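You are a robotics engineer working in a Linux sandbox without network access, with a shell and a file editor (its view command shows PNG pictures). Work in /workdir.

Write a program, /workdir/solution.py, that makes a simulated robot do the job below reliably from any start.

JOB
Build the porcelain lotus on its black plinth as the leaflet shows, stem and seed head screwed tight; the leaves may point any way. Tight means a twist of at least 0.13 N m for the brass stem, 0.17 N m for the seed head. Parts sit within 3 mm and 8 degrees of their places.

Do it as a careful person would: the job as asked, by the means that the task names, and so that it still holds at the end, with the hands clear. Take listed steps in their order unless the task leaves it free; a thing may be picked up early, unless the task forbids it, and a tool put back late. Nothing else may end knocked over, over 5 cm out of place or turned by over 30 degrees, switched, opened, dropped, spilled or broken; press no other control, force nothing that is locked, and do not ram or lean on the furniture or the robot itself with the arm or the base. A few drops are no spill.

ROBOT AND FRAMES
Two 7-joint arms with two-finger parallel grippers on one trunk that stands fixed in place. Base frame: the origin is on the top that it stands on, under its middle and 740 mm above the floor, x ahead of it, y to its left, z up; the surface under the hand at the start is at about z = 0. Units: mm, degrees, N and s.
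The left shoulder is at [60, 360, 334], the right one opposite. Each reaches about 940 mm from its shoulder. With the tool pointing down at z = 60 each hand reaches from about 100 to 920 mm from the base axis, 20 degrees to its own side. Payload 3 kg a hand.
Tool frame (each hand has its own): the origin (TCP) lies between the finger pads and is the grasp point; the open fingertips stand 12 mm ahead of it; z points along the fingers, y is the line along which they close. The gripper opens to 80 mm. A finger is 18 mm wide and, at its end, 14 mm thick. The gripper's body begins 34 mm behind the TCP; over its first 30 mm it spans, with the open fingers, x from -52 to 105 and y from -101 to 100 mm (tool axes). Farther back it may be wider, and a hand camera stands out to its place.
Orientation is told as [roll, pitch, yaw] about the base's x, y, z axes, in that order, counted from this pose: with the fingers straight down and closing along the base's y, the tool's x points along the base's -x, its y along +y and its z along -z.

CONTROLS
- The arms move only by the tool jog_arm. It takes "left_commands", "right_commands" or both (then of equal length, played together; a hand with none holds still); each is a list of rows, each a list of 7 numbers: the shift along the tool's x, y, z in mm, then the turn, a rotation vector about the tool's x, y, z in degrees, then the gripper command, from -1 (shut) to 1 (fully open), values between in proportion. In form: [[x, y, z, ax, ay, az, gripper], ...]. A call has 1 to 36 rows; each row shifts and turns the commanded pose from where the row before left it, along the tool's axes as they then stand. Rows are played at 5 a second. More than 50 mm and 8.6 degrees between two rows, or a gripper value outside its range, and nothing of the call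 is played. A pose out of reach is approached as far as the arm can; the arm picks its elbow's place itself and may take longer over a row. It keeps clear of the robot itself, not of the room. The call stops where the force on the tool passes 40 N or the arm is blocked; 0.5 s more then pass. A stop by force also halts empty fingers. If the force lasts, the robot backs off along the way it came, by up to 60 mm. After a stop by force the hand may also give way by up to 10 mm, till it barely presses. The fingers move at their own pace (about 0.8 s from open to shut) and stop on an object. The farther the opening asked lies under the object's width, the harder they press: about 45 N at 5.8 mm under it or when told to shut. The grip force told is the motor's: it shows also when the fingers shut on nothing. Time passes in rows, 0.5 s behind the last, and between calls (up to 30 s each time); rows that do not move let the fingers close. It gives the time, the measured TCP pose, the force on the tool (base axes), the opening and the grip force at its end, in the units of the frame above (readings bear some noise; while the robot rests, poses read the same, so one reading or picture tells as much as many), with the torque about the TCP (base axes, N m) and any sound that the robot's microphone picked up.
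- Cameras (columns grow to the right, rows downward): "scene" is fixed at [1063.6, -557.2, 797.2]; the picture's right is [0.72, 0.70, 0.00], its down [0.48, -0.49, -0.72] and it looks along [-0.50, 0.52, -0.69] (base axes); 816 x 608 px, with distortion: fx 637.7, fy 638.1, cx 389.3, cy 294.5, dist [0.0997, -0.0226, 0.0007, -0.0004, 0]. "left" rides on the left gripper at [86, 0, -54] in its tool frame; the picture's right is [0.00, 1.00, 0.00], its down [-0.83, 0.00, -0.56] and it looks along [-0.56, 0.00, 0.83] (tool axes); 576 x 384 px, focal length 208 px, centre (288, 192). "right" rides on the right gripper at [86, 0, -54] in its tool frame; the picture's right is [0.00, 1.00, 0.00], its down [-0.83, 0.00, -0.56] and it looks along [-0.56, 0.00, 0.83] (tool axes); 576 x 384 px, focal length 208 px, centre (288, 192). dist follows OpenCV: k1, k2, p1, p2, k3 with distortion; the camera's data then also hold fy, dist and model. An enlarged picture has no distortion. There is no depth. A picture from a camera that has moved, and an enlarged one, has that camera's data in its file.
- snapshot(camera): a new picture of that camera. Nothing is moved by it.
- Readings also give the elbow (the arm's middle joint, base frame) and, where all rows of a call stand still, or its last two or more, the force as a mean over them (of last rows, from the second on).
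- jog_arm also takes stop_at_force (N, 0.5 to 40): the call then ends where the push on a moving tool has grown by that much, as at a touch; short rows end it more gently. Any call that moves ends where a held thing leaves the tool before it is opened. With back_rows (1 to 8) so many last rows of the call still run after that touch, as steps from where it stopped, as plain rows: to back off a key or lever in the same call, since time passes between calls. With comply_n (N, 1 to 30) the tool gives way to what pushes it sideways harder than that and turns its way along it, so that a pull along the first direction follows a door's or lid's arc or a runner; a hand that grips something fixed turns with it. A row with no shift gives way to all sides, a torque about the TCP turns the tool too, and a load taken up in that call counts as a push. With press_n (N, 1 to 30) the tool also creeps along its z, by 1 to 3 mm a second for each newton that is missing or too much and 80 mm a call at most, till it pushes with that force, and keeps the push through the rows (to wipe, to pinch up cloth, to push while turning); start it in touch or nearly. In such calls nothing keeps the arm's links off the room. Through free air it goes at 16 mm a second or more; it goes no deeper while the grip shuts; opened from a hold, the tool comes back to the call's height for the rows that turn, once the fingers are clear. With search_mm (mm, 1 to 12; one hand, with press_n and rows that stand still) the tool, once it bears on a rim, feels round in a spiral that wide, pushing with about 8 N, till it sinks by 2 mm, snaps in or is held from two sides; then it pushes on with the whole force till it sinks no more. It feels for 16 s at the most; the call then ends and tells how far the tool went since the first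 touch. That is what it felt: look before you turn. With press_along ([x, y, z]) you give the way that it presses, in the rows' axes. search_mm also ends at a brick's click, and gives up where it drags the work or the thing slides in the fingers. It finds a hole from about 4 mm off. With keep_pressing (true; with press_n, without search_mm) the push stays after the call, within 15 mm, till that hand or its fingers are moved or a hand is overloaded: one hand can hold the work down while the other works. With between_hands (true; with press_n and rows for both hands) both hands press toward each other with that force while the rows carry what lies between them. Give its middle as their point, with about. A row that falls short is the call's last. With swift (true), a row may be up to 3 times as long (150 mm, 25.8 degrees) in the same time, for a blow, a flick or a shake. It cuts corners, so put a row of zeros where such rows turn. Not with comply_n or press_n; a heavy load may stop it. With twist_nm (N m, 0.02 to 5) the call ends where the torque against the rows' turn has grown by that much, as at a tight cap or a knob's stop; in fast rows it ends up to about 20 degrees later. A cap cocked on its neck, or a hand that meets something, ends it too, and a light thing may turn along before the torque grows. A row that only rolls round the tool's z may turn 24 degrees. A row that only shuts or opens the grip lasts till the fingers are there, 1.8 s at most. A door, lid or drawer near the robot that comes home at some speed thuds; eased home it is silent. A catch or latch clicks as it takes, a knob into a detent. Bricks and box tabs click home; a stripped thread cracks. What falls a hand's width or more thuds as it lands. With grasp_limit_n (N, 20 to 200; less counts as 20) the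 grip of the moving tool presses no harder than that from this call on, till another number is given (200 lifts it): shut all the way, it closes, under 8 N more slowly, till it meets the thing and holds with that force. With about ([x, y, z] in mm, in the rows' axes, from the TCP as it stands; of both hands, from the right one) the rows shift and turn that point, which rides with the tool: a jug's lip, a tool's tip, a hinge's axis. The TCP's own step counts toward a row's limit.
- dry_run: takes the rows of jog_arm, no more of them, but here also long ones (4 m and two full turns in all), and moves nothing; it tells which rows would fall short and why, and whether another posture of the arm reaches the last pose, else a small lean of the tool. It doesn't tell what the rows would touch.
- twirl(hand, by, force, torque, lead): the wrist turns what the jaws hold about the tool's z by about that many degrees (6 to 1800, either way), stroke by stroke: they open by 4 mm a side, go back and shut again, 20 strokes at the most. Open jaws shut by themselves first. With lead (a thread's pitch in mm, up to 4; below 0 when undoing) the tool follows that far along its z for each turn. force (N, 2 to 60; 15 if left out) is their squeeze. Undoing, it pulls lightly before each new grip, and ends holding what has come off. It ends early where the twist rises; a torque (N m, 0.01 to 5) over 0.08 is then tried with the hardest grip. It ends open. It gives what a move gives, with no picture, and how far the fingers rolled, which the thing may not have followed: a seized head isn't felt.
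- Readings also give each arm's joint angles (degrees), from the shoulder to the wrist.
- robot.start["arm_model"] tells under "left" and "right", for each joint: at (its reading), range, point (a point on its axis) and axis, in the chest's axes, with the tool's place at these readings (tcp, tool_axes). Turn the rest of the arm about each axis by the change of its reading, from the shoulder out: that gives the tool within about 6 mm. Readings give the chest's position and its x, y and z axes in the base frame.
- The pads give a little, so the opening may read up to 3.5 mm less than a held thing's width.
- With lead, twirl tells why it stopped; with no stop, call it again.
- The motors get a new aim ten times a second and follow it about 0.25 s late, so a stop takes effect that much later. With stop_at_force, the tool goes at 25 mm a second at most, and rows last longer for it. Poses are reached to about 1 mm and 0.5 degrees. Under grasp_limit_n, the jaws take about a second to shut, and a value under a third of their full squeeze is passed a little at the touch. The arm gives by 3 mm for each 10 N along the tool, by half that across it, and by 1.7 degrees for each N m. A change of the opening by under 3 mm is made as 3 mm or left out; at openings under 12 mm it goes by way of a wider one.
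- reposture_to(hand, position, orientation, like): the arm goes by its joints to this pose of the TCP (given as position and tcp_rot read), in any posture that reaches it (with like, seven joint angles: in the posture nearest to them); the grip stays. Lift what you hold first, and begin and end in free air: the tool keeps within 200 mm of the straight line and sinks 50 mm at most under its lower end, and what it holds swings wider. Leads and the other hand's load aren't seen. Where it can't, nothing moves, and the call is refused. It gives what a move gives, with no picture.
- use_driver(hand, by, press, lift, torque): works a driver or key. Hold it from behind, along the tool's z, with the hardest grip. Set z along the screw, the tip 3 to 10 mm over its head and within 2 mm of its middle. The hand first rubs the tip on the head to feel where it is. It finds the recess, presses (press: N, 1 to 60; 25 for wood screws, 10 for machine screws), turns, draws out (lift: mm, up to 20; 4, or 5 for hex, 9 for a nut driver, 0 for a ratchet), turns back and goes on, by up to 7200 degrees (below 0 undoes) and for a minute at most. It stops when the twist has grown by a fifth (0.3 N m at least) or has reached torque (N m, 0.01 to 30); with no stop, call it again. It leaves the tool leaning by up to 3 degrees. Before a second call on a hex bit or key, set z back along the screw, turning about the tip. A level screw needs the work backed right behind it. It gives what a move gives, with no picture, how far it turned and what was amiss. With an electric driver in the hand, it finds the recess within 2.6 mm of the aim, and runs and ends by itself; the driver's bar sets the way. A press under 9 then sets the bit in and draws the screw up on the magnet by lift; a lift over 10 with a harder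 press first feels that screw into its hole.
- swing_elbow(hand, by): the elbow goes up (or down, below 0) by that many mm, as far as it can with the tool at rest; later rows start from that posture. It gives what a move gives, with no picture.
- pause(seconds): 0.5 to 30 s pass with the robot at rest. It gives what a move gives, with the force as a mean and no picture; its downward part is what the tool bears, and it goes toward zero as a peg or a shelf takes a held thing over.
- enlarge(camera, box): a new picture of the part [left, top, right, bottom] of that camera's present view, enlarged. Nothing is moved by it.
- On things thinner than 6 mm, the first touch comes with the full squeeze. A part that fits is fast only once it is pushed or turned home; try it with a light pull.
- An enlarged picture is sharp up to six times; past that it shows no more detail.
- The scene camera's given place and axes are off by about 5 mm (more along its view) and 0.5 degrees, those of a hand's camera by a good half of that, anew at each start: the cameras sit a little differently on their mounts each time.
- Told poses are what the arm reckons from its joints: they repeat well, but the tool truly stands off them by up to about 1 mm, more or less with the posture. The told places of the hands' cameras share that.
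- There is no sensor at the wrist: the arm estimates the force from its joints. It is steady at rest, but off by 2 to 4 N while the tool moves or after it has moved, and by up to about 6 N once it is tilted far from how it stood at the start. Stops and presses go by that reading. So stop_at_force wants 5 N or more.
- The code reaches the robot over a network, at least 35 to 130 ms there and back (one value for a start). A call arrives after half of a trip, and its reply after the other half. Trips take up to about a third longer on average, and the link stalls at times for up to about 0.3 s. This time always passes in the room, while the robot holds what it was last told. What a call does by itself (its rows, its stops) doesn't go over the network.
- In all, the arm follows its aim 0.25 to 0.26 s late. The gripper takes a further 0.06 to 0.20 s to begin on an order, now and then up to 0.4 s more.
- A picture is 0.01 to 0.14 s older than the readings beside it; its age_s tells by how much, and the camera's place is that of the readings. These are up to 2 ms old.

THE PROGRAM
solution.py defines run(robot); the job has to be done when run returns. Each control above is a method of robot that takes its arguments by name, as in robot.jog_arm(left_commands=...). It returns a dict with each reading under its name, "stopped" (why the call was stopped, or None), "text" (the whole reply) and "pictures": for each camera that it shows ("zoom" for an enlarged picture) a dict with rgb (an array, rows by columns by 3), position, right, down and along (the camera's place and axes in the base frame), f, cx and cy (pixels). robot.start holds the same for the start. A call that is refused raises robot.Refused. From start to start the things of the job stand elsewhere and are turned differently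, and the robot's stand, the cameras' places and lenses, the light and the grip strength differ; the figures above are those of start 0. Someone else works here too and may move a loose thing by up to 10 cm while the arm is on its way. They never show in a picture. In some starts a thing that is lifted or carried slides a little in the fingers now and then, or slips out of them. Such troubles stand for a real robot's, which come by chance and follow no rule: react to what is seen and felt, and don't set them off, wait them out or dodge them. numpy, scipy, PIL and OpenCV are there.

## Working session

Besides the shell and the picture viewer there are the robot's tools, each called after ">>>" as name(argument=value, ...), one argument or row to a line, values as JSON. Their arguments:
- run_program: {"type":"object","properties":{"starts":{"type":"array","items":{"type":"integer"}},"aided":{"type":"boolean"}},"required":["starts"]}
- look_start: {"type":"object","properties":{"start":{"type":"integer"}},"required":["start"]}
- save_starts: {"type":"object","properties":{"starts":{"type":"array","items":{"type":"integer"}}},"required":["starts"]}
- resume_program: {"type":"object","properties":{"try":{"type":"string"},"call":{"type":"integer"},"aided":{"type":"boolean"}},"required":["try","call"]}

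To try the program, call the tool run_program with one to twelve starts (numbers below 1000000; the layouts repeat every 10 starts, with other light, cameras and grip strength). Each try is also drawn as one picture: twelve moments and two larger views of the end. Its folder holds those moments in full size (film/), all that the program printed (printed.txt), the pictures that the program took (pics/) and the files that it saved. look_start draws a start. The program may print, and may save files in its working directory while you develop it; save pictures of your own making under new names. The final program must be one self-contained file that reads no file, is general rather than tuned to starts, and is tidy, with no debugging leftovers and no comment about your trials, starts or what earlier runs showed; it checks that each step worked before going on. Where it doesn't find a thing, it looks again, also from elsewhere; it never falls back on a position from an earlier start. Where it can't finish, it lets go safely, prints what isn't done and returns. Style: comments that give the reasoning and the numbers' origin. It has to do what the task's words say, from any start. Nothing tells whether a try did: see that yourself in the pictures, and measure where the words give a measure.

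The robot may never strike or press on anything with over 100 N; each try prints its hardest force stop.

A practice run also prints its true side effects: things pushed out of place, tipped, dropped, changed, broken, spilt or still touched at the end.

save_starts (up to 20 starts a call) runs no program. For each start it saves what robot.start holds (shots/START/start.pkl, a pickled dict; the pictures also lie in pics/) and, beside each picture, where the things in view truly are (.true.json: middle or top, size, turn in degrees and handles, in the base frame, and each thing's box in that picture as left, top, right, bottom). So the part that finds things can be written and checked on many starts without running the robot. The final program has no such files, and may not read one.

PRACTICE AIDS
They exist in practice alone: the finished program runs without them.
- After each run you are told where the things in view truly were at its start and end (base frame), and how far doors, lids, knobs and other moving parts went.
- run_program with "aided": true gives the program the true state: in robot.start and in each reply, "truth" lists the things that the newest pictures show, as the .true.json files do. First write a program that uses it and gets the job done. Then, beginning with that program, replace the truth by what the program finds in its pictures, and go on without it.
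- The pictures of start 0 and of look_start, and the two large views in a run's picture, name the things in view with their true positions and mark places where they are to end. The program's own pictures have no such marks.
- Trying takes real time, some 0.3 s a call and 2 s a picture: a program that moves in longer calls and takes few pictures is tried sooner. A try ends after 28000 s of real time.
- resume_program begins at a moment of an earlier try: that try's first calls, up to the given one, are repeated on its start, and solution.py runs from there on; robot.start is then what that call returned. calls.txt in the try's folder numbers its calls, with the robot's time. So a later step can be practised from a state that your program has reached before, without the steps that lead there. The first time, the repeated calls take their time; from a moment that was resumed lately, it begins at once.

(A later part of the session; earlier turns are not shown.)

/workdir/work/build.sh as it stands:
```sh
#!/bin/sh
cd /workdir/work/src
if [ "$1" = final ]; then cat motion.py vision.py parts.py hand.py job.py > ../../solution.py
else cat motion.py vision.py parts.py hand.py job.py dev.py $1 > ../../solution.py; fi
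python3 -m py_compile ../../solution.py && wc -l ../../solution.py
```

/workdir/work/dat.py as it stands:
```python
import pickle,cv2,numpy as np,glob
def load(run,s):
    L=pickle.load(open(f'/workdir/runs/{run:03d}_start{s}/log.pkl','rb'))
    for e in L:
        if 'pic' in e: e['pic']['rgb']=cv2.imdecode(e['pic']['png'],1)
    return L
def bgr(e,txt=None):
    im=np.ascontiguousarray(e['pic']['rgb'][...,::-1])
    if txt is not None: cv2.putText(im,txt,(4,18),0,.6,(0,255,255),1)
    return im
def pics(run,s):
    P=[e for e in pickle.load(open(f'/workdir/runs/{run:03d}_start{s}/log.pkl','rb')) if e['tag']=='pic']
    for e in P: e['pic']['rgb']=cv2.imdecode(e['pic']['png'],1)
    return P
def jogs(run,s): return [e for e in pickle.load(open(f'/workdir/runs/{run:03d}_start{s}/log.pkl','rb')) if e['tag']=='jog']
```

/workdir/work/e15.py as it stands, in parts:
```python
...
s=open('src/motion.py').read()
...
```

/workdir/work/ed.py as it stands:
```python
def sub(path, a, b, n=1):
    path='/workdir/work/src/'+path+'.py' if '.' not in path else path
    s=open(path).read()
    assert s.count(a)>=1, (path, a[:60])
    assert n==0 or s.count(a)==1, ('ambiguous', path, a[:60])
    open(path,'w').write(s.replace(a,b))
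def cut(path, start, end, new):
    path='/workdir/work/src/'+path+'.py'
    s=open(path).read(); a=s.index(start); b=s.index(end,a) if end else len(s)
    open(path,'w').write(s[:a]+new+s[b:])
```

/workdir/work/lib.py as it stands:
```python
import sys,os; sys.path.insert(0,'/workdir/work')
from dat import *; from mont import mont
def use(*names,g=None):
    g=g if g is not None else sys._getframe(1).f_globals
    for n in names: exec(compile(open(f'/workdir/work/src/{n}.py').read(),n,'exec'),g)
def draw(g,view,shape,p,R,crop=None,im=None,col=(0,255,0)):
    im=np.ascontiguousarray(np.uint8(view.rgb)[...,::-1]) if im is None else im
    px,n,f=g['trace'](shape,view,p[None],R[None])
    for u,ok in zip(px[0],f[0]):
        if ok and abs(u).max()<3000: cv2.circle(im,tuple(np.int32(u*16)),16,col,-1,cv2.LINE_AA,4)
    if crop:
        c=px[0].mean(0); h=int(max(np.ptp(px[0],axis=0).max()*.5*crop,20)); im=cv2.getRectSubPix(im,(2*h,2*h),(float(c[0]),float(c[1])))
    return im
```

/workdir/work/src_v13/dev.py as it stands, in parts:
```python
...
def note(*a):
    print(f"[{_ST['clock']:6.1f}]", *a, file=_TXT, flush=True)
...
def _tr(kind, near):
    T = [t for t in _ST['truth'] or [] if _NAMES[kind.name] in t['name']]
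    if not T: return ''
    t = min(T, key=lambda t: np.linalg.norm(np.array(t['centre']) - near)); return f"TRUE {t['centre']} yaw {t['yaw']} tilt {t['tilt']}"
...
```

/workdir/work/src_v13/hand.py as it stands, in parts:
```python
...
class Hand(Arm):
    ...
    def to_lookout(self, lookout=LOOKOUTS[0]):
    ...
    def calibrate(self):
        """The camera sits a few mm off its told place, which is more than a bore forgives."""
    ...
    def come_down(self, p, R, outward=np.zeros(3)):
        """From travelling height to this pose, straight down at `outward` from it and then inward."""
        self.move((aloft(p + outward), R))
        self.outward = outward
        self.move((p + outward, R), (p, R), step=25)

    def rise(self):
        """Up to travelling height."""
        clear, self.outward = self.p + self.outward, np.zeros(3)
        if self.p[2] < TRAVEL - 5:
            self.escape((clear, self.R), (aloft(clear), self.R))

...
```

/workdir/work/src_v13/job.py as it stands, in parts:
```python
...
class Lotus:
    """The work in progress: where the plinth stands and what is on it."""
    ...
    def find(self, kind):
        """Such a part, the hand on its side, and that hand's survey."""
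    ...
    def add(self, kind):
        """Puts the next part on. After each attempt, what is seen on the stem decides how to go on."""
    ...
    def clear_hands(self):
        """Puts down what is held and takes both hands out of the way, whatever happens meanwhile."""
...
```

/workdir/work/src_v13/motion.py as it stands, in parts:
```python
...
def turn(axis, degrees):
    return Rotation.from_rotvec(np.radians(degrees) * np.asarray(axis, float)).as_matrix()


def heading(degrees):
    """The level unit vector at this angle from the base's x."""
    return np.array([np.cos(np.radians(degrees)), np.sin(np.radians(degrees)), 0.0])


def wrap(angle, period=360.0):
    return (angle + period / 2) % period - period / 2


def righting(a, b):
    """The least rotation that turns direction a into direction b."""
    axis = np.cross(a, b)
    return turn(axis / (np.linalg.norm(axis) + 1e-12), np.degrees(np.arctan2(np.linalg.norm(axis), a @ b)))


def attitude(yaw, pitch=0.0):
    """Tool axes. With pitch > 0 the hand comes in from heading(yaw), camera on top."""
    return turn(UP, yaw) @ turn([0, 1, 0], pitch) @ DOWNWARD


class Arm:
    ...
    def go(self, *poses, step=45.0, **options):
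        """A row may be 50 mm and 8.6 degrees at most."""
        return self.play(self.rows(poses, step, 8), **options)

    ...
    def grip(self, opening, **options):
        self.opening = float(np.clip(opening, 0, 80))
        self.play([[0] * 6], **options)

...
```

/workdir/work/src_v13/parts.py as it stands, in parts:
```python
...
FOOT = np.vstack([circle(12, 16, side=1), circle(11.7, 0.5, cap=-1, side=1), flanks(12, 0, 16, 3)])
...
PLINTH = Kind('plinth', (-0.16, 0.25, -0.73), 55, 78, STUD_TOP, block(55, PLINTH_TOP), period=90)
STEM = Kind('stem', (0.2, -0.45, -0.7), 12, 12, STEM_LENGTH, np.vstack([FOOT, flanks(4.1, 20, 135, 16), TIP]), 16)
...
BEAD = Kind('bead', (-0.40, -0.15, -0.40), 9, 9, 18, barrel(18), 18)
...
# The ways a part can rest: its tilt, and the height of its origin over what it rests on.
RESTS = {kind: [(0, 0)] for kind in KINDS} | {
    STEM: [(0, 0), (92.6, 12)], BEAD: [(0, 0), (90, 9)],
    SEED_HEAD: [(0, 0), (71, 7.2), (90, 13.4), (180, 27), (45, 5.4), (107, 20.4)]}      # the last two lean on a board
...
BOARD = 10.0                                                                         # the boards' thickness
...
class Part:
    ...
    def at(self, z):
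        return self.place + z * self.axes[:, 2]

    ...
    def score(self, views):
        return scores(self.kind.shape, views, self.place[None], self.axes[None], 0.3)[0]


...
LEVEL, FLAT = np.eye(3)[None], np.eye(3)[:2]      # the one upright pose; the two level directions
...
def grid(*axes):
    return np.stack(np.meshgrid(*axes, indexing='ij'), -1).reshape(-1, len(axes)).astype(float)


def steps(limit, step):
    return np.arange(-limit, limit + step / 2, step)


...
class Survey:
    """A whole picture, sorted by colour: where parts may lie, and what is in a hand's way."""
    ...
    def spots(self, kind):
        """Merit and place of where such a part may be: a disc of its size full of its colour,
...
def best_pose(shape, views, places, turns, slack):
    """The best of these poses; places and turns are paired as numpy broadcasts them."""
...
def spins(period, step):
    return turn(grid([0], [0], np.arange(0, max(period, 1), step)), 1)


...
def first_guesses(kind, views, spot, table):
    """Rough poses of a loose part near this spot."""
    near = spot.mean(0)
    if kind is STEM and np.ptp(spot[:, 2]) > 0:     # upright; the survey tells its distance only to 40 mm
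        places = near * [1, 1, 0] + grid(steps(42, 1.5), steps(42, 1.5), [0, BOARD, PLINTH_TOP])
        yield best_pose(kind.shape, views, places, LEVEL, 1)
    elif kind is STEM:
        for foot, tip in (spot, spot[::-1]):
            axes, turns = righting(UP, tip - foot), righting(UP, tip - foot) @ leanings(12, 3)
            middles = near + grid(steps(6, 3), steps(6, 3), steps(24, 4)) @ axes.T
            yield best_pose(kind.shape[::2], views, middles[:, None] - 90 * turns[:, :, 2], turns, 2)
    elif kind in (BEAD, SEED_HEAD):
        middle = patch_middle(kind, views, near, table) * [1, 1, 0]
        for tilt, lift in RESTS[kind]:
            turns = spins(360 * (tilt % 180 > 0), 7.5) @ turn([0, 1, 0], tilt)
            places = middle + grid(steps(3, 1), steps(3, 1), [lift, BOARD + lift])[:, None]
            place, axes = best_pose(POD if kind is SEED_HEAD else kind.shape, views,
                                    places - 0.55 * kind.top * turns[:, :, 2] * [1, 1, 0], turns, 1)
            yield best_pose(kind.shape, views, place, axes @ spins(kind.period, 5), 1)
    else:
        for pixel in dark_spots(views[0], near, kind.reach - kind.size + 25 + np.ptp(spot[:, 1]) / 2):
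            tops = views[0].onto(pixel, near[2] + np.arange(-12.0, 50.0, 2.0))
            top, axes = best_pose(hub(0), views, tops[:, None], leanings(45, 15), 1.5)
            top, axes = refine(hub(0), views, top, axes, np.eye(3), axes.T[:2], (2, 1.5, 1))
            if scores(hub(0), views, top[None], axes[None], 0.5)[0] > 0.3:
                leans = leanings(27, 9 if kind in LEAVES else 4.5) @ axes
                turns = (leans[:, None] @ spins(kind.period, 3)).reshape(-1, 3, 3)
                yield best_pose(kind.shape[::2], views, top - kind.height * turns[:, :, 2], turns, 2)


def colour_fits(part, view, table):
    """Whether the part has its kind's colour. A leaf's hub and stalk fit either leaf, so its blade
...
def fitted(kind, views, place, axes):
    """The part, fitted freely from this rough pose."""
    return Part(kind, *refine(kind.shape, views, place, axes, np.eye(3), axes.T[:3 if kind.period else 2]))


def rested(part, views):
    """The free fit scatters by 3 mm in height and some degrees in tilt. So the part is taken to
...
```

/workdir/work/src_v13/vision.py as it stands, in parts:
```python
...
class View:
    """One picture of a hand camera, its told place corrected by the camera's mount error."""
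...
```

View /workdir/work/a.png

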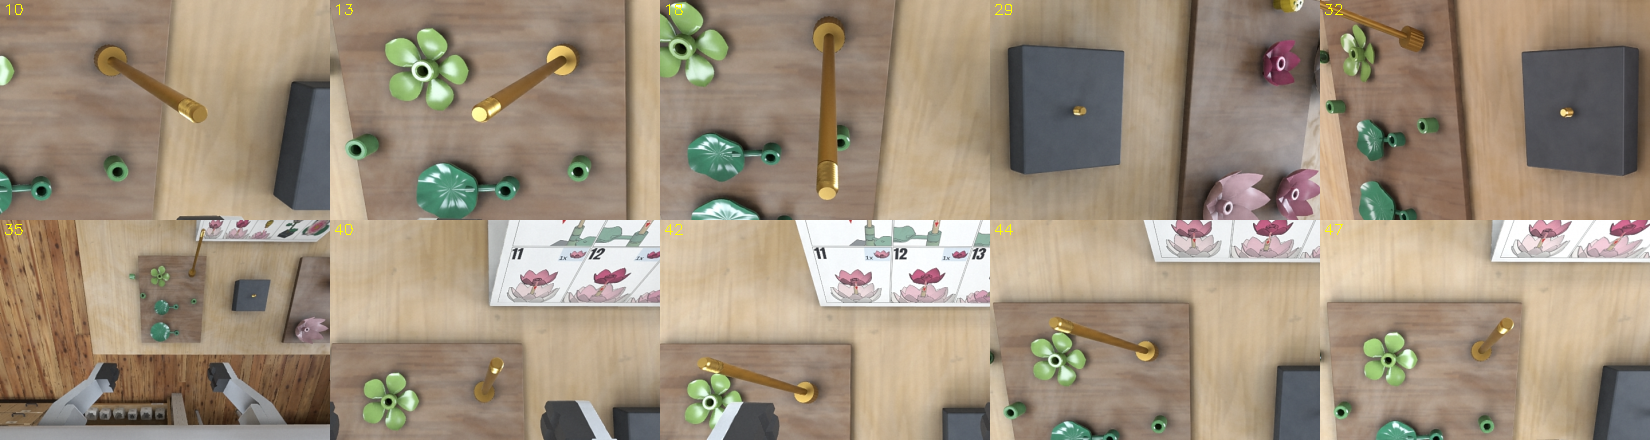

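```bash
cd /workdir/work; python3 - <<'E'
from ed import *
sub('parts','''    STEM: [(0, 0), (92.6, 12)], BEAD''','''    STEM: [(0, 0), ASLANT, (92.6, 12)], BEAD''')
sub('parts','''RESTS = {kind''','''ASLANT = 15, 3.1        # the stem on the rim of its foot, as far over as its peg lets it
RESTS = {kind''')
sub('parts','''    near = spot.mean(0)
    if kind is STEM and np.ptp''','''    near = spot.mean(0)
    if kind is STEM:        # leaning, it passes for upright or for lying, so its foot may be at either end
        places = near * [1, 1, 0] + grid(steps(120, 2), steps(120, 2), [BOARD + ASLANT[1]])
        places = best_pose(FOOT, views, places, LEVEL, 1.5)[0] + grid(steps(6, 1.5), steps(6, 1.5), [0])[:, None]
        yield best_pose(kind.shape[::2], views, places, spins(360, 3) @ turn([0, 1, 0], ASLANT[0]), 2)
    if kind is STEM and np.ptp''')
E
cat > st_lean.py <<'E'
from lib import *
import json,glob,time
use('motion','vision','parts')
np.set_printoptions(suppress=True,precision=1,linewidth=200)
def pic(n,run='039_start227'):
    f=glob.glob(f'../runs/{run}/pics/{n:03d}_*.png')[0]; d=json.load(open(f[:-3]+'json')); d['rgb']=cv2.imread(f)[...,::-1]
    for k in ('position','right','down','along'): d[k]=np.array(d[k])
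    return d
print({k:v for k,v in pic(35).items() if k!='rgb'})
for sv,prs in ((5,[(10,13)]),(35,[(40,42),(44,47),(49,52)])):
    S=Survey(View(pic(sv),np.zeros(6))); spots=sorted(S.spots(STEM),key=lambda s:-s[0]); print([(round(float(m),2),s) for m,s in spots])
    for (m,spot),(a,b) in zip(spots,prs):
        views=[View(pic(a),np.zeros(6)),View(pic(b),np.zeros(6))]; t=time.time()
        for g in first_guesses(STEM,views,spot,S.table):
            f=fitted(STEM,views,*g); r=rested(f,views)
            print(a,'guess',g[0],'free',f.place,round(f.tilt,1),round(f.score(views),2),'rest',r.place,round(r.tilt,1),round(r.score(views),2),'mid',r.at(90.5),colour_fits(r,views[0],S.table))
        print(round(time.time()-t,1),'s')
E
python3 st_lean.py
```

```text
{'position': array([ 499.1, -329.9,  469.6]), 'right': array([-0.,  1.,  0.]), 'down': array([1. , 0. , 0.2]), 'along': array([ 0.2,  0. , -1. ]), 'f': 207.7, 'cx': 288.0, 'cy': 192.0, 'age_s': 0.044}
[(1.02, array([[ 398. , -235.7,    0. ],
       [ 398. , -235.7,  180. ]])), (0.46, array([[ 394.9, -231.9,   12. ],
       [ 261.1, -111.5,   12. ]]))]
10 guess [ 391.  -228.7   13.1] free [ 392.1 -229.3   11.8] 14.6 0.36 rest [ 391.9 -229.1   13.1] 15.0 0.35 mid [ 406.4 -247.6  100.5] False
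10 guess [ 395.  -231.2   10. ] free [ 395.1 -232.4    8.7] 0.3 0.72 rest [ 394.6 -232.    10. ] 0.0 0.65 mid [ 394.6 -232.   100.5] True
1.6 s
[(0.52, array([[ 448. , -244.6,   12. ],
       [ 272. , -207.2,   12. ]])), (0.44, array([[ 384. , -230.6,   12. ],
       [ 208. , -193.2,   12. ]])), (0.33, array([[ 512. , -258.6,   12. ],
       [ 336. , -221.2,   12. ]]))]
40 guess [ 405.  -321.9   13.1] free [ 404.6 -322.2   13.4] 14.9 0.32 rest [ 404.7 -322.4   13.1] 15.0 0.32 mid [ 382.5 -314.9  100.5] False
40 guess [ 425.  -228.3    3.5] free [ 423.1 -227.9    9. ] 90.1 0.25 rest [ 422.5 -227.9   12. ] 92.6 0.25 mid [ 332.  -227.8    7.9] False
40 guess [ 263.  -201.7  -12.5] free [ 263.5 -201.4  -15. ] 75.8 0.19 rest [ 263.  -202.3  -10.3] 92.6 0.15 mid [ 351.5 -220.4  -14.4] False
2.1 s
44 guess [ 393.5 -235.4   13.1] free [ 394.2 -236.7   11.6] 15.0 0.53 rest [ 393.8 -236.4   13.1] 15.0 0.49 mid [ 371.4 -243.3  100.5] True
44 guess [ 405.1 -237.1   25.4] free [ 404.4 -236.3   23.5] 102.1 0.25 rest [ 404.4 -236.3   23.5] 102.1 0.25 mid [ 317.9 -217.9    4.5] False
44 guess [ 220.9 -200.3   -5. ] free [ 220.6 -200.8   -7.2] 77.6 0.17 rest [ 221.  -201.7   -3. ] 92.6 0.13 mid [ 309.8 -218.6   -7.1] False
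2.2 s
49 guess [ 386.  -339.4   13.1] free [ 386.  -338.6   17.7] 15.1 0.22 rest [ 386.3 -338.1   17.7] 15.0 0.2 mid [ 372.2 -319.4  105.1] False
49 guess [ 509.8 -239.8    6.5] free [ 511.2 -241.5   13.3] 86.0 0.16 rest [ 511.2 -241.5   13.3] 86.0 0.16 mid [ 420.9 -238.6   19.6] True
49 guess [ 335.  -231.8    8.4] free [ 334.8 -232.4   12.8] 90.8 0.12 rest [ 334.8 -232.3   12. ] 92.6 0.17 mid [ 425.2 -232.     7.9] False
2.2 s
```

```bash
cd /workdir/work; python3 - <<'E'
from ed import *
cut('parts','    if kind is STEM:        # leaning','    if kind is STEM and np.ptp','')
sub('parts','''            yield best_pose(kind.shape[::2], views, middles[:, None] - 90 * turns[:, :, 2], turns, 2)
''','''            yield best_pose(kind.shape[::2], views, middles[:, None] - 90 * turns[:, :, 2], turns, 2)
        tilt, lift = ASLANT         # in the survey this looks the same, with the foot anywhere along the line
        feet = near * [1, 1, 0] + grid(steps(120, 2.5), steps(6, 2), [BOARD + lift]) @ righting(heading(0), tip - foot).T
        yield best_pose(kind.shape[::2], views, feet[:, None], spins(360, 4) @ turn([0, 1, 0], tilt), 2)
''')
E
python3 st_lean.py
```

```text
{'position': array([ 499.1, -329.9,  469.6]), 'right': array([-0.,  1.,  0.]), 'down': array([1. , 0. , 0.2]), 'along': array([ 0.2,  0. , -1. ]), 'f': 207.7, 'cx': 288.0, 'cy': 192.0, 'age_s': 0.044}
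[(1.02, array([[ 398. , -235.7,    0. ],
       [ 398. , -235.7,  180. ]])), (0.46, array([[ 394.9, -231.9,   12. ],
       [ 261.1, -111.5,   12. ]]))]
10 guess [ 395.  -231.2   10. ] free [ 395.1 -232.4    8.7] 0.3 0.72 rest [ 394.6 -232.    10. ] 0.0 0.65 mid [ 394.6 -232.   100.5] True
0.7 s
[(0.52, array([[ 448. , -244.6,   12. ],
       [ 272. , -207.2,   12. ]])), (0.44, array([[ 384. , -230.6,   12. ],
       [ 208. , -193.2,   12. ]])), (0.33, array([[ 512. , -258.6,   12. ],
       [ 336. , -221.2,   12. ]]))]
40 guess [ 425.  -228.3    3.5] free [ 423.1 -227.9    9. ] 90.1 0.25 rest [ 422.5 -227.9   12. ] 92.6 0.25 mid [ 332.  -227.8    7.9] False
40 guess [ 263.  -201.7  -12.5] free [ 263.5 -201.4  -15. ] 75.8 0.19 rest [ 263.  -202.3  -10.3] 92.6 0.15 mid [ 351.5 -220.4  -14.4] False
40 guess [ 392.2 -230.7   13.1] free [ 394.9 -232.5   12.2] 15.8 0.58 rest [ 394.2 -232.5   13.1] 15.0 0.41 mid [ 372.4 -241.1  100.5] False
3.6 s
44 guess [ 405.1 -237.1   25.4] free [ 404.4 -236.3   23.5] 102.1 0.25 rest [ 404.4 -236.3   23.5] 102.1 0.25 mid [ 317.9 -217.9    4.5] False
44 guess [ 220.9 -200.3   -5. ] free [ 220.6 -200.8   -7.2] 77.6 0.17 rest [ 221.  -201.7   -3. ] 92.6 0.13 mid [ 309.8 -218.6   -7.1] False
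44 guess [ 393.4 -234.6   13.1] free [ 395.1 -232.7   13.5] 15.9 0.56 rest [ 394.5 -232.7   13.1] 15.0 0.43 mid [ 372.7 -241.2  100.5] True
3.8 s
49 guess [ 509.8 -239.8    6.5] free [ 511.2 -241.5   13.3] 86.0 0.16 rest [ 511.2 -241.5   13.3] 86.0 0.16 mid [ 420.9 -238.6   19.6] True
49 guess [ 335.  -231.8    8.4] free [ 334.8 -232.4   12.8] 90.8 0.12 rest [ 334.8 -232.3   12. ] 92.6 0.17 mid [ 425.2 -232.     7.9] False
49 guess [ 392.2 -233.1   13.1] free [ 395.2 -232.4   12.7] 16.1 0.32 rest [ 394.9 -232.3   13.1] 15.0 0.22 mid [ 373.  -240.7  100.5] True
3.6 s
```

```bash
cd /workdir/work; python3 - <<'E'
from ed import *
sub('parts','ASLANT = 15, 3.1 ','ASLANT = 16, 3.3 ')
E
python3 st_lean.py | grep "guess \[ 39"; cat > src/x_lean.py <<'E'

# ---- the stem is tipped on its peg first; only the stem is put on
import os as _os
_START = int(_os.getcwd().rsplit('start', 1)[-1]) if 'start' in _os.getcwd() else -1
def _run(robot):
    s = Lotus(robot)
    for hand in s.hands: hand.calibrate()
    hand, part, survey = s.find(STEM)
    way = (_START % 8) * 45 + 10
    R = attitude(wrap(way - 90, 180))
    hand.opening = 30.0
    hand.come_down(part.at(160), R); hand.grip(12)
    hand.go((hand.p + 44 * heading(way), R), step=5)
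    hand.grip(40); hand.rise(); hand.to_lookout(); hand.survey()
    note('TIPPED', way, _tr(STEM, part.place))
    try: s.add(STEM)
    except s.mishaps as e: note('FAILED', e)
    s.clear_hands(); hand.survey()
    note('RESULT', _tr(STEM, part.place), _tr(PLINTH, part.place))
E
./build.sh x_lean.py
```

```text
10 guess [ 395.  -231.2   10. ] free [ 395.1 -232.4    8.7] 0.3 0.72 rest [ 394.6 -232.    10. ] 0.0 0.65 mid [ 394.6 -232.   100.5] True
40 guess [ 396.3 -235.7   13.3] free [ 395.2 -232.6   12.2] 15.9 0.58 rest [ 395.1 -232.4   13.3] 16.0 0.57 mid [ 371.8 -241.1  100.3] True
44 guess [ 396.3 -233.2   13.3] free [ 395.7 -232.5   11.3] 15.9 0.61 rest [ 395.4 -232.3   13.3] 16.0 0.57 mid [ 372.1 -241.2  100.3] True
49 guess [ 395.1 -231.7   13.3] free [ 395.3 -232.4   12.6] 16.0 0.33 rest [ 395.  -232.4   13.3] 16.0 0.33 mid [ 371.6 -241.1  100.3] True
1705 ../../solution.py
```

>>> run_program(
  starts=[8000,8001,8002,8003,8004,8005,8006,8007],
  aided=true,
)

```text
start 8000: the program ran to its end; ended at 209 s after 144 calls; force stops 0; side effects: none; picture: runs/040_start8000/film.png
truly, at the start (base frame, mm): lotus plinth middle [470.0, -10.0, 21.0], turned 90.0 degrees; stem bead middle [699.0, -288.0, 9.0], turned -77.0 degrees; large lotus leaf middle [611.0, -338.0, 17.0], turned -93.0 degrees; stem bead middle [488.0, -414.0, 19.0], turned -119.0 degrees; small lotus leaf middle [515.0, -329.0, 17.0], turned -87.0 degrees; stem bead middle [495.0, -228.0, 19.0], turned 89.0 degrees; sepal ring middle [395.0, -416.0, 16.0], turned -170.0 degrees; widest petal ring middle [371.0, 353.0, 32.0], turned -42.0 degrees; wide petal ring middle [620.0, 231.0, 30.0], turned 99.0 degrees; narrow petal ring middle [590.0, 387.0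, 26.0], turned 85.0 degrees; smallest petal ring middle [500.0, 213.0, 22.0], turned 89.0 degrees; brass stem middle [400.0, -236.0, 101.0], turned 179.0 degrees; seed head middle [405.0, 214.0, 23.0], turned 179.0 degrees; stem board middle [498.0, -308.0, 10.0], turned 89.0 degrees; petal board middle [521.0, 287.0, 5.0], turned 89.0 degrees
truly, at the end (base frame, mm): lotus plinth middle [470.0, -11.0, 21.0], turned 90.0 degrees; stem bead middle [699.0, -288.0, 9.0], turned -77.0 degrees; large lotus leaf middle [614.0, -338.0, 17.0], turned -94.0 degrees; stem bead middle [490.0, -414.0, 19.0], turned -119.0 degrees; small lotus leaf middle [518.0, -329.0, 17.0], turned -88.0 degrees; stem bead middle [499.0, -228.0, 19.0], turned 88.0 degrees; sepal ring middle [397.0, -414.0, 16.0], turned -170.0 degrees; widest petal ring middle [371.0, 353.0, 32.0], turned -42.0 degrees; wide petal ring middle [620.0, 231.0, 30.0], turned 99.0 degrees; narrow petal ring middle [590.0, 387.0, 26.0], turned 85.0 degrees; smallest petal ring middle [500.0, 213.0, 22.0], turned 89.0 degrees; brass stem middle [470.0, -11.0, 121.0], turned -148.0 degrees; seed head middle [405.0, 214.0, 23.0], turned 179.0 degrees; petal board middle [521.0, 287.0, 5.0], turned 89.0 degrees; stem board middle [502.0, -308.0, 10.0], turned 88.0 degrees

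start 8001: the program ran to its end; ended at 202 s after 143 calls; force stops 0; side effects: none; picture: runs/040_start8001/film.png
truly, at the start (base frame, mm): lotus plinth middle [470.0, -10.0, 21.0], turned 90.0 degrees; stem bead middle [620.0, -220.0, 19.0], turned 90.0 degrees; large lotus leaf middle [609.0, -326.0, 17.0], turned -92.0 degrees; stem bead middle [432.0, -355.0, 19.0], turned 125.0 degrees; small lotus leaf middle [513.0, -320.0, 17.0], turned -86.0 degrees; stem bead middle [490.0, -220.0, 19.0], turned 90.0 degrees; sepal ring middle [382.0, -416.0, 16.0], turned 93.0 degrees; widest petal ring middle [397.0, 389.0, 32.0], turned 162.0 degrees; wide petal ring middle [611.0, 232.0, 30.0], turned 96.0 degrees; narrow petal ring middle [593.0, 393.0, 26.0], turned -163.0 degrees; smallest petal ring middle [490.0, 220.0, 22.0], turned 86.0 degrees; brass stem middle [395.0, -230.0, 101.0], turned 180.0 degrees; seed head middle [395.0, 226.0, 23.0], turned 176.0 degrees; petal board middle [515.0, 293.0, 5.0], turned 86.0 degrees; stem board middle [495.0, -300.0, 10.0], turned 90.0 degrees
truly, at the end (base frame, mm): lotus plinth middle [470.0, -10.0, 21.0], turned 90.0 degrees; stem bead middle [621.0, -219.0, 19.0], turned 89.0 degrees; large lotus leaf middle [609.0, -325.0, 17.0], turned -93.0 degrees; stem bead middle [432.0, -352.0, 19.0], turned 125.0 degrees; small lotus leaf middle [513.0, -318.0, 17.0], turned -87.0 degrees; stem bead middle [491.0, -218.0, 19.0], turned 89.0 degrees; sepal ring middle [381.0, -413.0, 16.0], turned 93.0 degrees; widest petal ring middle [397.0, 389.0, 32.0], turned 162.0 degrees; wide petal ring middle [611.0, 232.0, 30.0], turned 96.0 degrees; narrow petal ring middle [593.0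, 393.0, 26.0], turned -163.0 degrees; smallest petal ring middle [490.0, 220.0, 22.0], turned 86.0 degrees; brass stem middle [470.0, -10.0, 121.0], turned -159.0 degrees; seed head middle [395.0, 226.0, 23.0], turned 176.0 degrees; petal board middle [515.0, 293.0, 5.0], turned 86.0 degrees; stem board middle [495.0, -297.0, 10.0], turned 89.0 degrees

start 8002: the program ran to its end; ended at 432 s after 264 calls; force stops 0; side effects: none; picture: runs/040_start8002/film.png
truly, at the start (base frame, mm): lotus plinth middle [470.0, 40.0, 21.0], turned 90.0 degrees; stem bead middle [620.0, -170.0, 19.0], turned 90.0 degrees; large lotus leaf middle [609.0, -276.0, 17.0], turned -92.0 degrees; stem bead middle [555.0, -170.0, 19.0], turned 90.0 degrees; small lotus leaf middle [513.0, -270.0, 17.0], turned -86.0 degrees; stem bead middle [490.0, -170.0, 19.0], turned 90.0 degrees; sepal ring middle [413.0, -347.0, 16.0], turned -122.0 degrees; widest petal ring middle [400.0, 386.0, 32.0], turned 79.0 degrees; wide petal ring middle [601.0, 289.0, 30.0], turned 99.0 degrees; narrow petal ring middle [631.0, 412.0, 26.0], turned -168.0 degrees; smallest petal ring middle [481.0, 271.0, 22.0], turned 89.0 degrees; brass stem middle [395.0, -180.0, 101.0], turned 180.0 degrees; seed head middle [386.0, 273.0, 23.0], turned 179.0 degrees; stem board middle [495.0, -250.0, 10.0], turned 90.0 degrees; petal board middle [502.0, 346.0, 5.0], turned 89.0 degrees; lotus leaflet middle [190.0, 40.0, 133.0], turned 90.0 degrees
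truly, at the end (base frame, mm): lotus plinth middle [470.0, 39.0, 21.0], turned 88.0 degrees; stem bead middle [620.0, -169.0, 19.0], turned 89.0 degrees; large lotus leaf middle [607.0, -276.0, 17.0], turned -93.0 degrees; stem bead middle [555.0, -169.0, 19.0], turned 89.0 degrees; small lotus leaf middle [511.0, -269.0, 17.0], turned -87.0 degrees; stem bead middle [490.0, -168.0, 19.0], turned 89.0 degrees; sepal ring middle [411.0, -345.0, 16.0], turned -122.0 degrees; widest petal ring middle [400.0, 386.0, 32.0], turned 79.0 degrees; wide petal ring middle [601.0, 289.0, 30.0], turned 99.0 degrees; narrow petal ring middle [631.0, 412.0, 26.0], turned -168.0 degrees; smallest petal ring middle [481.0, 271.0, 22.0], turned 89.0 degrees; brass stem middle [470.0, 39.0, 121.0], turned -155.0 degrees; seed head middle [386.0, 273.0, 23.0], turned 179.0 degrees; petal board middle [502.0, 346.0, 5.0], turned 89.0 degrees; stem board middle [494.0, -248.0, 10.0], turned 89.0 degrees

start 8003: the program ran to its end; ended at 254 s after 173 calls; force stops 0; side effects: none; picture: runs/040_start8003/film.png
truly, at the start (base frame, mm): lotus plinth middle [470.0, -10.0, 21.0], turned 90.0 degrees; stem bead middle [620.0, -220.0, 19.0], turned 90.0 degrees; large lotus leaf middle [609.0, -326.0, 17.0], turned -92.0 degrees; stem bead middle [587.0, -439.0, 9.0], turned 1.0 degrees; small lotus leaf middle [513.0, -320.0, 17.0], turned -86.0 degrees; stem bead middle [490.0, -220.0, 19.0], turned 90.0 degrees; sepal ring middle [408.0, -397.0, 16.0], turned -92.0 degrees; widest petal ring middle [380.0, 388.0, 32.0], turned -177.0 degrees; wide petal ring middle [595.0, 225.0, 30.0], turned 100.0 degrees; narrow petal ring middle [568.0,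 432.0, 17.0], turned 72.0 degrees; smallest petal ring middle [475.0, 205.0, 22.0], turned 90.0 degrees; brass stem middle [395.0, -230.0, 101.0], turned 180.0 degrees; seed head middle [544.0, 342.0, 23.0], turned 116.0 degrees; petal board middle [495.0, 280.0, 5.0], turned 90.0 degrees; stem board middle [495.0, -300.0, 10.0], turned 90.0 degrees; lotus leaflet middle [174.0, 6.0, 133.0], turned 89.0 degrees
truly, at the end (base frame, mm): lotus plinth middle [470.0, -10.0, 21.0], turned 90.0 degrees; stem bead middle [619.0, -220.0, 19.0], turned 90.0 degrees; large lotus leaf middle [608.0, -326.0, 17.0], turned -92.0 degrees; stem bead middle [587.0, -439.0, 9.0], turned 1.0 degrees; small lotus leaf middle [512.0, -320.0, 17.0], turned -86.0 degrees; stem bead middle [489.0, -220.0, 19.0], turned 90.0 degrees; sepal ring middle [407.0, -396.0, 16.0], turned -92.0 degrees; widest petal ring middle [380.0, 388.0, 32.0], turned -177.0 degrees; wide petal ring middle [595.0, 225.0, 30.0], turned 100.0 degrees; narrow petal ring middle [568.0, 432.0, 17.0], turned 72.0 degrees; smallest petal ring middle [475.0, 205.0, 22.0], turned 90.0 degrees; brass stem middle [470.0, -10.0, 121.0], turned -166.0 degrees; seed head middle [544.0, 342.0, 23.0], turned 116.0 degrees; stem board middle [494.0, -299.0, 10.0], turned 90.0 degrees; petal board middle [495.0, 280.0, 5.0], turned 90.0 degrees

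start 8004: the program ran to its end; ended at 285 s after 190 calls; force stops 0; side effects: none; picture: runs/040_start8004/film.png
truly, at the start (base frame, mm): lotus plinth middle [470.0, -10.0, 21.0], turned 90.0 degrees; stem bead middle [620.0, -220.0, 19.0], turned 90.0 degrees; large lotus leaf middle [609.0, -326.0, 17.0], turned -92.0 degrees; stem bead middle [555.0, -220.0, 19.0], turned 90.0 degrees; small lotus leaf middle [513.0, -320.0, 17.0], turned -86.0 degrees; stem bead middle [490.0, -220.0, 19.0], turned 90.0 degrees; sepal ring middle [425.0, -383.0, 16.0], turned -69.0 degrees; widest petal ring middle [400.0, 373.0, 32.0], turned -63.0 degrees; wide petal ring middle [615.0, 249.0, 30.0], turned 103.0 degrees; narrow petal ring middle [544.0, 456.0, 16.0], turned 98.0 degrees; smallest petal ring middle [496.0, 223.0, 22.0], turned 93.0 degrees; brass stem middle [395.0, -230.0, 101.0], turned 180.0 degrees; seed head middle [402.0, 219.0, 23.0], turned -177.0 degrees; petal board middle [513.0, 299.0, 5.0], turned 93.0 degrees; stem board middle [495.0, -300.0, 10.0], turned 90.0 degrees; lotus leaflet middle [174.0, 17.0, 133.0], turned 90.0 degrees
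truly, at the end (base frame, mm): lotus plinth middle [470.0, -10.0, 21.0], turned 90.0 degrees; stem bead middle [617.0, -219.0, 19.0], turned 90.0 degrees; large lotus leaf middle [607.0, -326.0, 17.0], turned -92.0 degrees; stem bead middle [552.0, -220.0, 19.0], turned 90.0 degrees; small lotus leaf middle [511.0, -321.0, 17.0], turned -86.0 degrees; stem bead middle [487.0, -220.0, 19.0], turned 90.0 degrees; sepal ring middle [423.0, -383.0, 16.0], turned -68.0 degrees; widest petal ring middle [400.0, 373.0, 32.0], turned -63.0 degrees; wide petal ring middle [615.0, 249.0, 30.0], turned 103.0 degrees; narrow petal ring middle [544.0, 456.0, 16.0], turned 98.0 degrees; smallest petal ring middle [496.0, 223.0, 22.0], turned 93.0 degrees; brass stem middle [470.0, -10.0, 121.0], turned -129.0 degrees; seed head middle [402.0, 219.0, 23.0], turned -177.0 degrees; petal board middle [513.0, 299.0, 5.0], turned 93.0 degrees; stem board middle [493.0, -300.0, 10.0], turned 90.0 degrees
the stem is no longer where it was
the stem is no longer where it was

start 8005: the program ran to its end; ended at 207 s after 146 calls; force stops 0; side effects: none; picture: runs/040_start8005/film.png
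truly, at the start (base frame, mm): lotus plinth middle [470.0, -10.0, 21.0], turned 90.0 degrees; stem bead middle [620.0, -411.0, 19.0], turned -144.0 degrees; large lotus leaf middle [609.0, -326.0, 17.0], turned -92.0 degrees; stem bead middle [555.0, -220.0, 19.0], turned 90.0 degrees; small lotus leaf middle [513.0, -320.0, 17.0], turned -86.0 degrees; stem bead middle [490.0, -220.0, 19.0], turned 90.0 degrees; sepal ring middle [423.0, -416.0, 16.0], turned -57.0 degrees; widest petal ring middle [392.0, 345.0, 32.0], turned -157.0 degrees; wide petal ring middle [615.0, 238.0, 30.0], turned 101.0 degrees; narrow petal ring middle [598.0, 389.0, 26.0], turned 158.0 degrees; smallest petal ring middle [495.0, 217.0, 22.0], turned 91.0 degrees; brass stem middle [395.0, -230.0, 101.0], turned 180.0 degrees; seed head middle [400.0, 215.0, 23.0], turned -179.0 degrees; stem board middle [495.0, -300.0, 10.0], turned 90.0 degrees; petal board middle [514.0, 292.0, 5.0], turned 91.0 degrees; lotus leaflet middle [190.0, -10.0, 133.0], turned 90.0 degrees
truly, at the end (base frame, mm): lotus plinth middle [470.0, -10.0, 21.0], turned 89.0 degrees; stem bead middle [620.0, -412.0, 19.0], turned -143.0 degrees; large lotus leaf middle [607.0, -328.0, 17.0], turned -91.0 degrees; stem bead middle [552.0, -222.0, 19.0], turned 91.0 degrees; small lotus leaf middle [511.0, -323.0, 17.0], turned -85.0 degrees; stem bead middle [487.0, -223.0, 19.0], turned 91.0 degrees; sepal ring middle [422.0, -420.0, 16.0], turned -56.0 degrees; widest petal ring middle [392.0, 345.0, 32.0], turned -157.0 degrees; wide petal ring middle [615.0, 238.0, 30.0], turned 101.0 degrees; narrow petal ring middle [598.0, 389.0, 26.0], turned 158.0 degrees; smallest petal ring middle [495.0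, 217.0, 22.0], turned 91.0 degrees; brass stem middle [470.0, -10.0, 121.0], turned -167.0 degrees; seed head middle [400.0, 215.0, 23.0], turned -179.0 degrees; petal board middle [514.0, 292.0, 5.0], turned 91.0 degrees; stem board middle [493.0, -303.0, 10.0], turned 91.0 degrees

start 8006: the program ran to its end; ended at 241 s after 172 calls; force stops 1, the hardest at 40 N; side effects: none; picture: runs/040_start8006/film.png
truly, at the start (base frame, mm): lotus plinth middle [470.0, 40.0, 21.0], turned 90.0 degrees; stem bead middle [620.0, -170.0, 19.0], turned 90.0 degrees; large lotus leaf middle [609.0, -276.0, 17.0], turned -92.0 degrees; stem bead middle [555.0, -170.0, 19.0], turned 90.0 degrees; small lotus leaf middle [513.0, -270.0, 17.0], turned -86.0 degrees; stem bead middle [490.0, -170.0, 19.0], turned 90.0 degrees; sepal ring middle [401.0, -350.0, 16.0], turned -57.0 degrees; widest petal ring middle [351.0, 420.0, 29.0], turned -151.0 degrees; wide petal ring middle [624.0, 299.0, 30.0], turned 101.0 degrees; narrow petal ring middle [617.0, 430.0, 26.0], turned 79.0 degrees; smallest petal ring middle [504.0, 277.0, 22.0], turned 91.0 degrees; brass stem middle [395.0, -180.0, 101.0], turned 180.0 degrees; seed head middle [409.0, 276.0, 23.0], turned -179.0 degrees; petal board middle [523.0, 353.0, 5.0], turned 91.0 degrees; stem board middle [495.0, -250.0, 10.0], turned 90.0 degrees
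truly, at the end (base frame, mm): lotus plinth middle [470.0, 40.0, 21.0], turned 90.0 degrees; stem bead middle [620.0, -171.0, 19.0], turned 90.0 degrees; large lotus leaf middle [609.0, -278.0, 17.0], turned -92.0 degrees; stem bead middle [555.0, -172.0, 19.0], turned 90.0 degrees; small lotus leaf middle [513.0, -273.0, 17.0], turned -86.0 degrees; stem bead middle [490.0, -172.0, 19.0], turned 90.0 degrees; sepal ring middle [402.0, -353.0, 16.0], turned -56.0 degrees; widest petal ring middle [351.0, 420.0, 29.0], turned -151.0 degrees; wide petal ring middle [624.0, 299.0, 30.0], turned 101.0 degrees; narrow petal ring middle [617.0, 430.0, 26.0], turned 79.0 degrees; smallest petal ring middle [504.0, 277.0, 22.0], turned 91.0 degrees; brass stem middle [470.0, 40.0, 121.0], turned -144.0 degrees; seed head middle [409.0, 276.0, 23.0], turned -179.0 degrees; petal board middle [523.0, 353.0, 5.0], turned 91.0 degrees; stem board middle [495.0, -253.0, 10.0], turned 90.0 degrees

start 8007: the program ran to its end; ended at 223 s after 152 calls; force stops 0; side effects: none; picture: runs/040_start8007/film.png
truly, at the start (base frame, mm): lotus plinth middle [470.0, -10.0, 21.0], turned 90.0 degrees; stem bead middle [403.0, -445.0, 9.0], turned -5.0 degrees; large lotus leaf middle [608.0, -327.0, 17.0], turned -92.0 degrees; stem bead middle [471.0, -406.0, 19.0], turned -91.0 degrees; small lotus leaf middle [512.0, -321.0, 17.0], turned -86.0 degrees; stem bead middle [490.0, -220.0, 19.0], turned 90.0 degrees; sepal ring middle [405.0, -342.0, 16.0], turned 90.0 degrees; widest petal ring middle [417.0, 433.0, 24.0], turned 164.0 degrees; wide petal ring middle [595.0, 225.0, 30.0], turned 100.0 degrees; narrow petal ring middle [595.0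, 366.0, 26.0], turned -59.0 degrees; smallest petal ring middle [419.0, 299.0, 22.0], turned 99.0 degrees; brass stem middle [395.0, -230.0, 101.0], turned 180.0 degrees; seed head middle [346.0, 299.0, 23.0], turned 57.0 degrees; petal board middle [495.0, 280.0, 5.0], turned 90.0 degrees; stem board middle [495.0, -300.0, 10.0], turned 90.0 degrees; lotus leaflet middle [190.0, -10.0, 133.0], turned 90.0 degrees
truly, at the end (base frame, mm): lotus plinth middle [470.0, -12.0, 21.0], turned 84.0 degrees; stem bead middle [403.0, -445.0, 9.0], turned -5.0 degrees; large lotus leaf middle [612.0, -329.0, 17.0], turned -92.0 degrees; stem bead middle [474.0, -408.0, 19.0], turned -91.0 degrees; small lotus leaf middle [516.0, -322.0, 17.0], turned -86.0 degrees; stem bead middle [493.0, -222.0, 19.0], turned 90.0 degrees; sepal ring middle [408.0, -344.0, 16.0], turned 90.0 degrees; widest petal ring middle [417.0, 433.0, 24.0], turned 164.0 degrees; wide petal ring middle [595.0, 225.0, 30.0], turned 100.0 degrees; narrow petal ring middle [595.0, 366.0, 26.0], turned -59.0 degrees; smallest petal ring middle [419.0, 299.0, 22.0], turned 99.0 degrees; brass stem middle [470.0, -12.0, 121.0], turned -155.0 degrees; seed head middle [346.0, 299.0, 23.0], turned 57.0 degrees; stem board middle [498.0, -302.0, 10.0], turned 90.0 degrees; petal board middle [495.0, 280.0, 5.0], turned 90.0 degrees
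```

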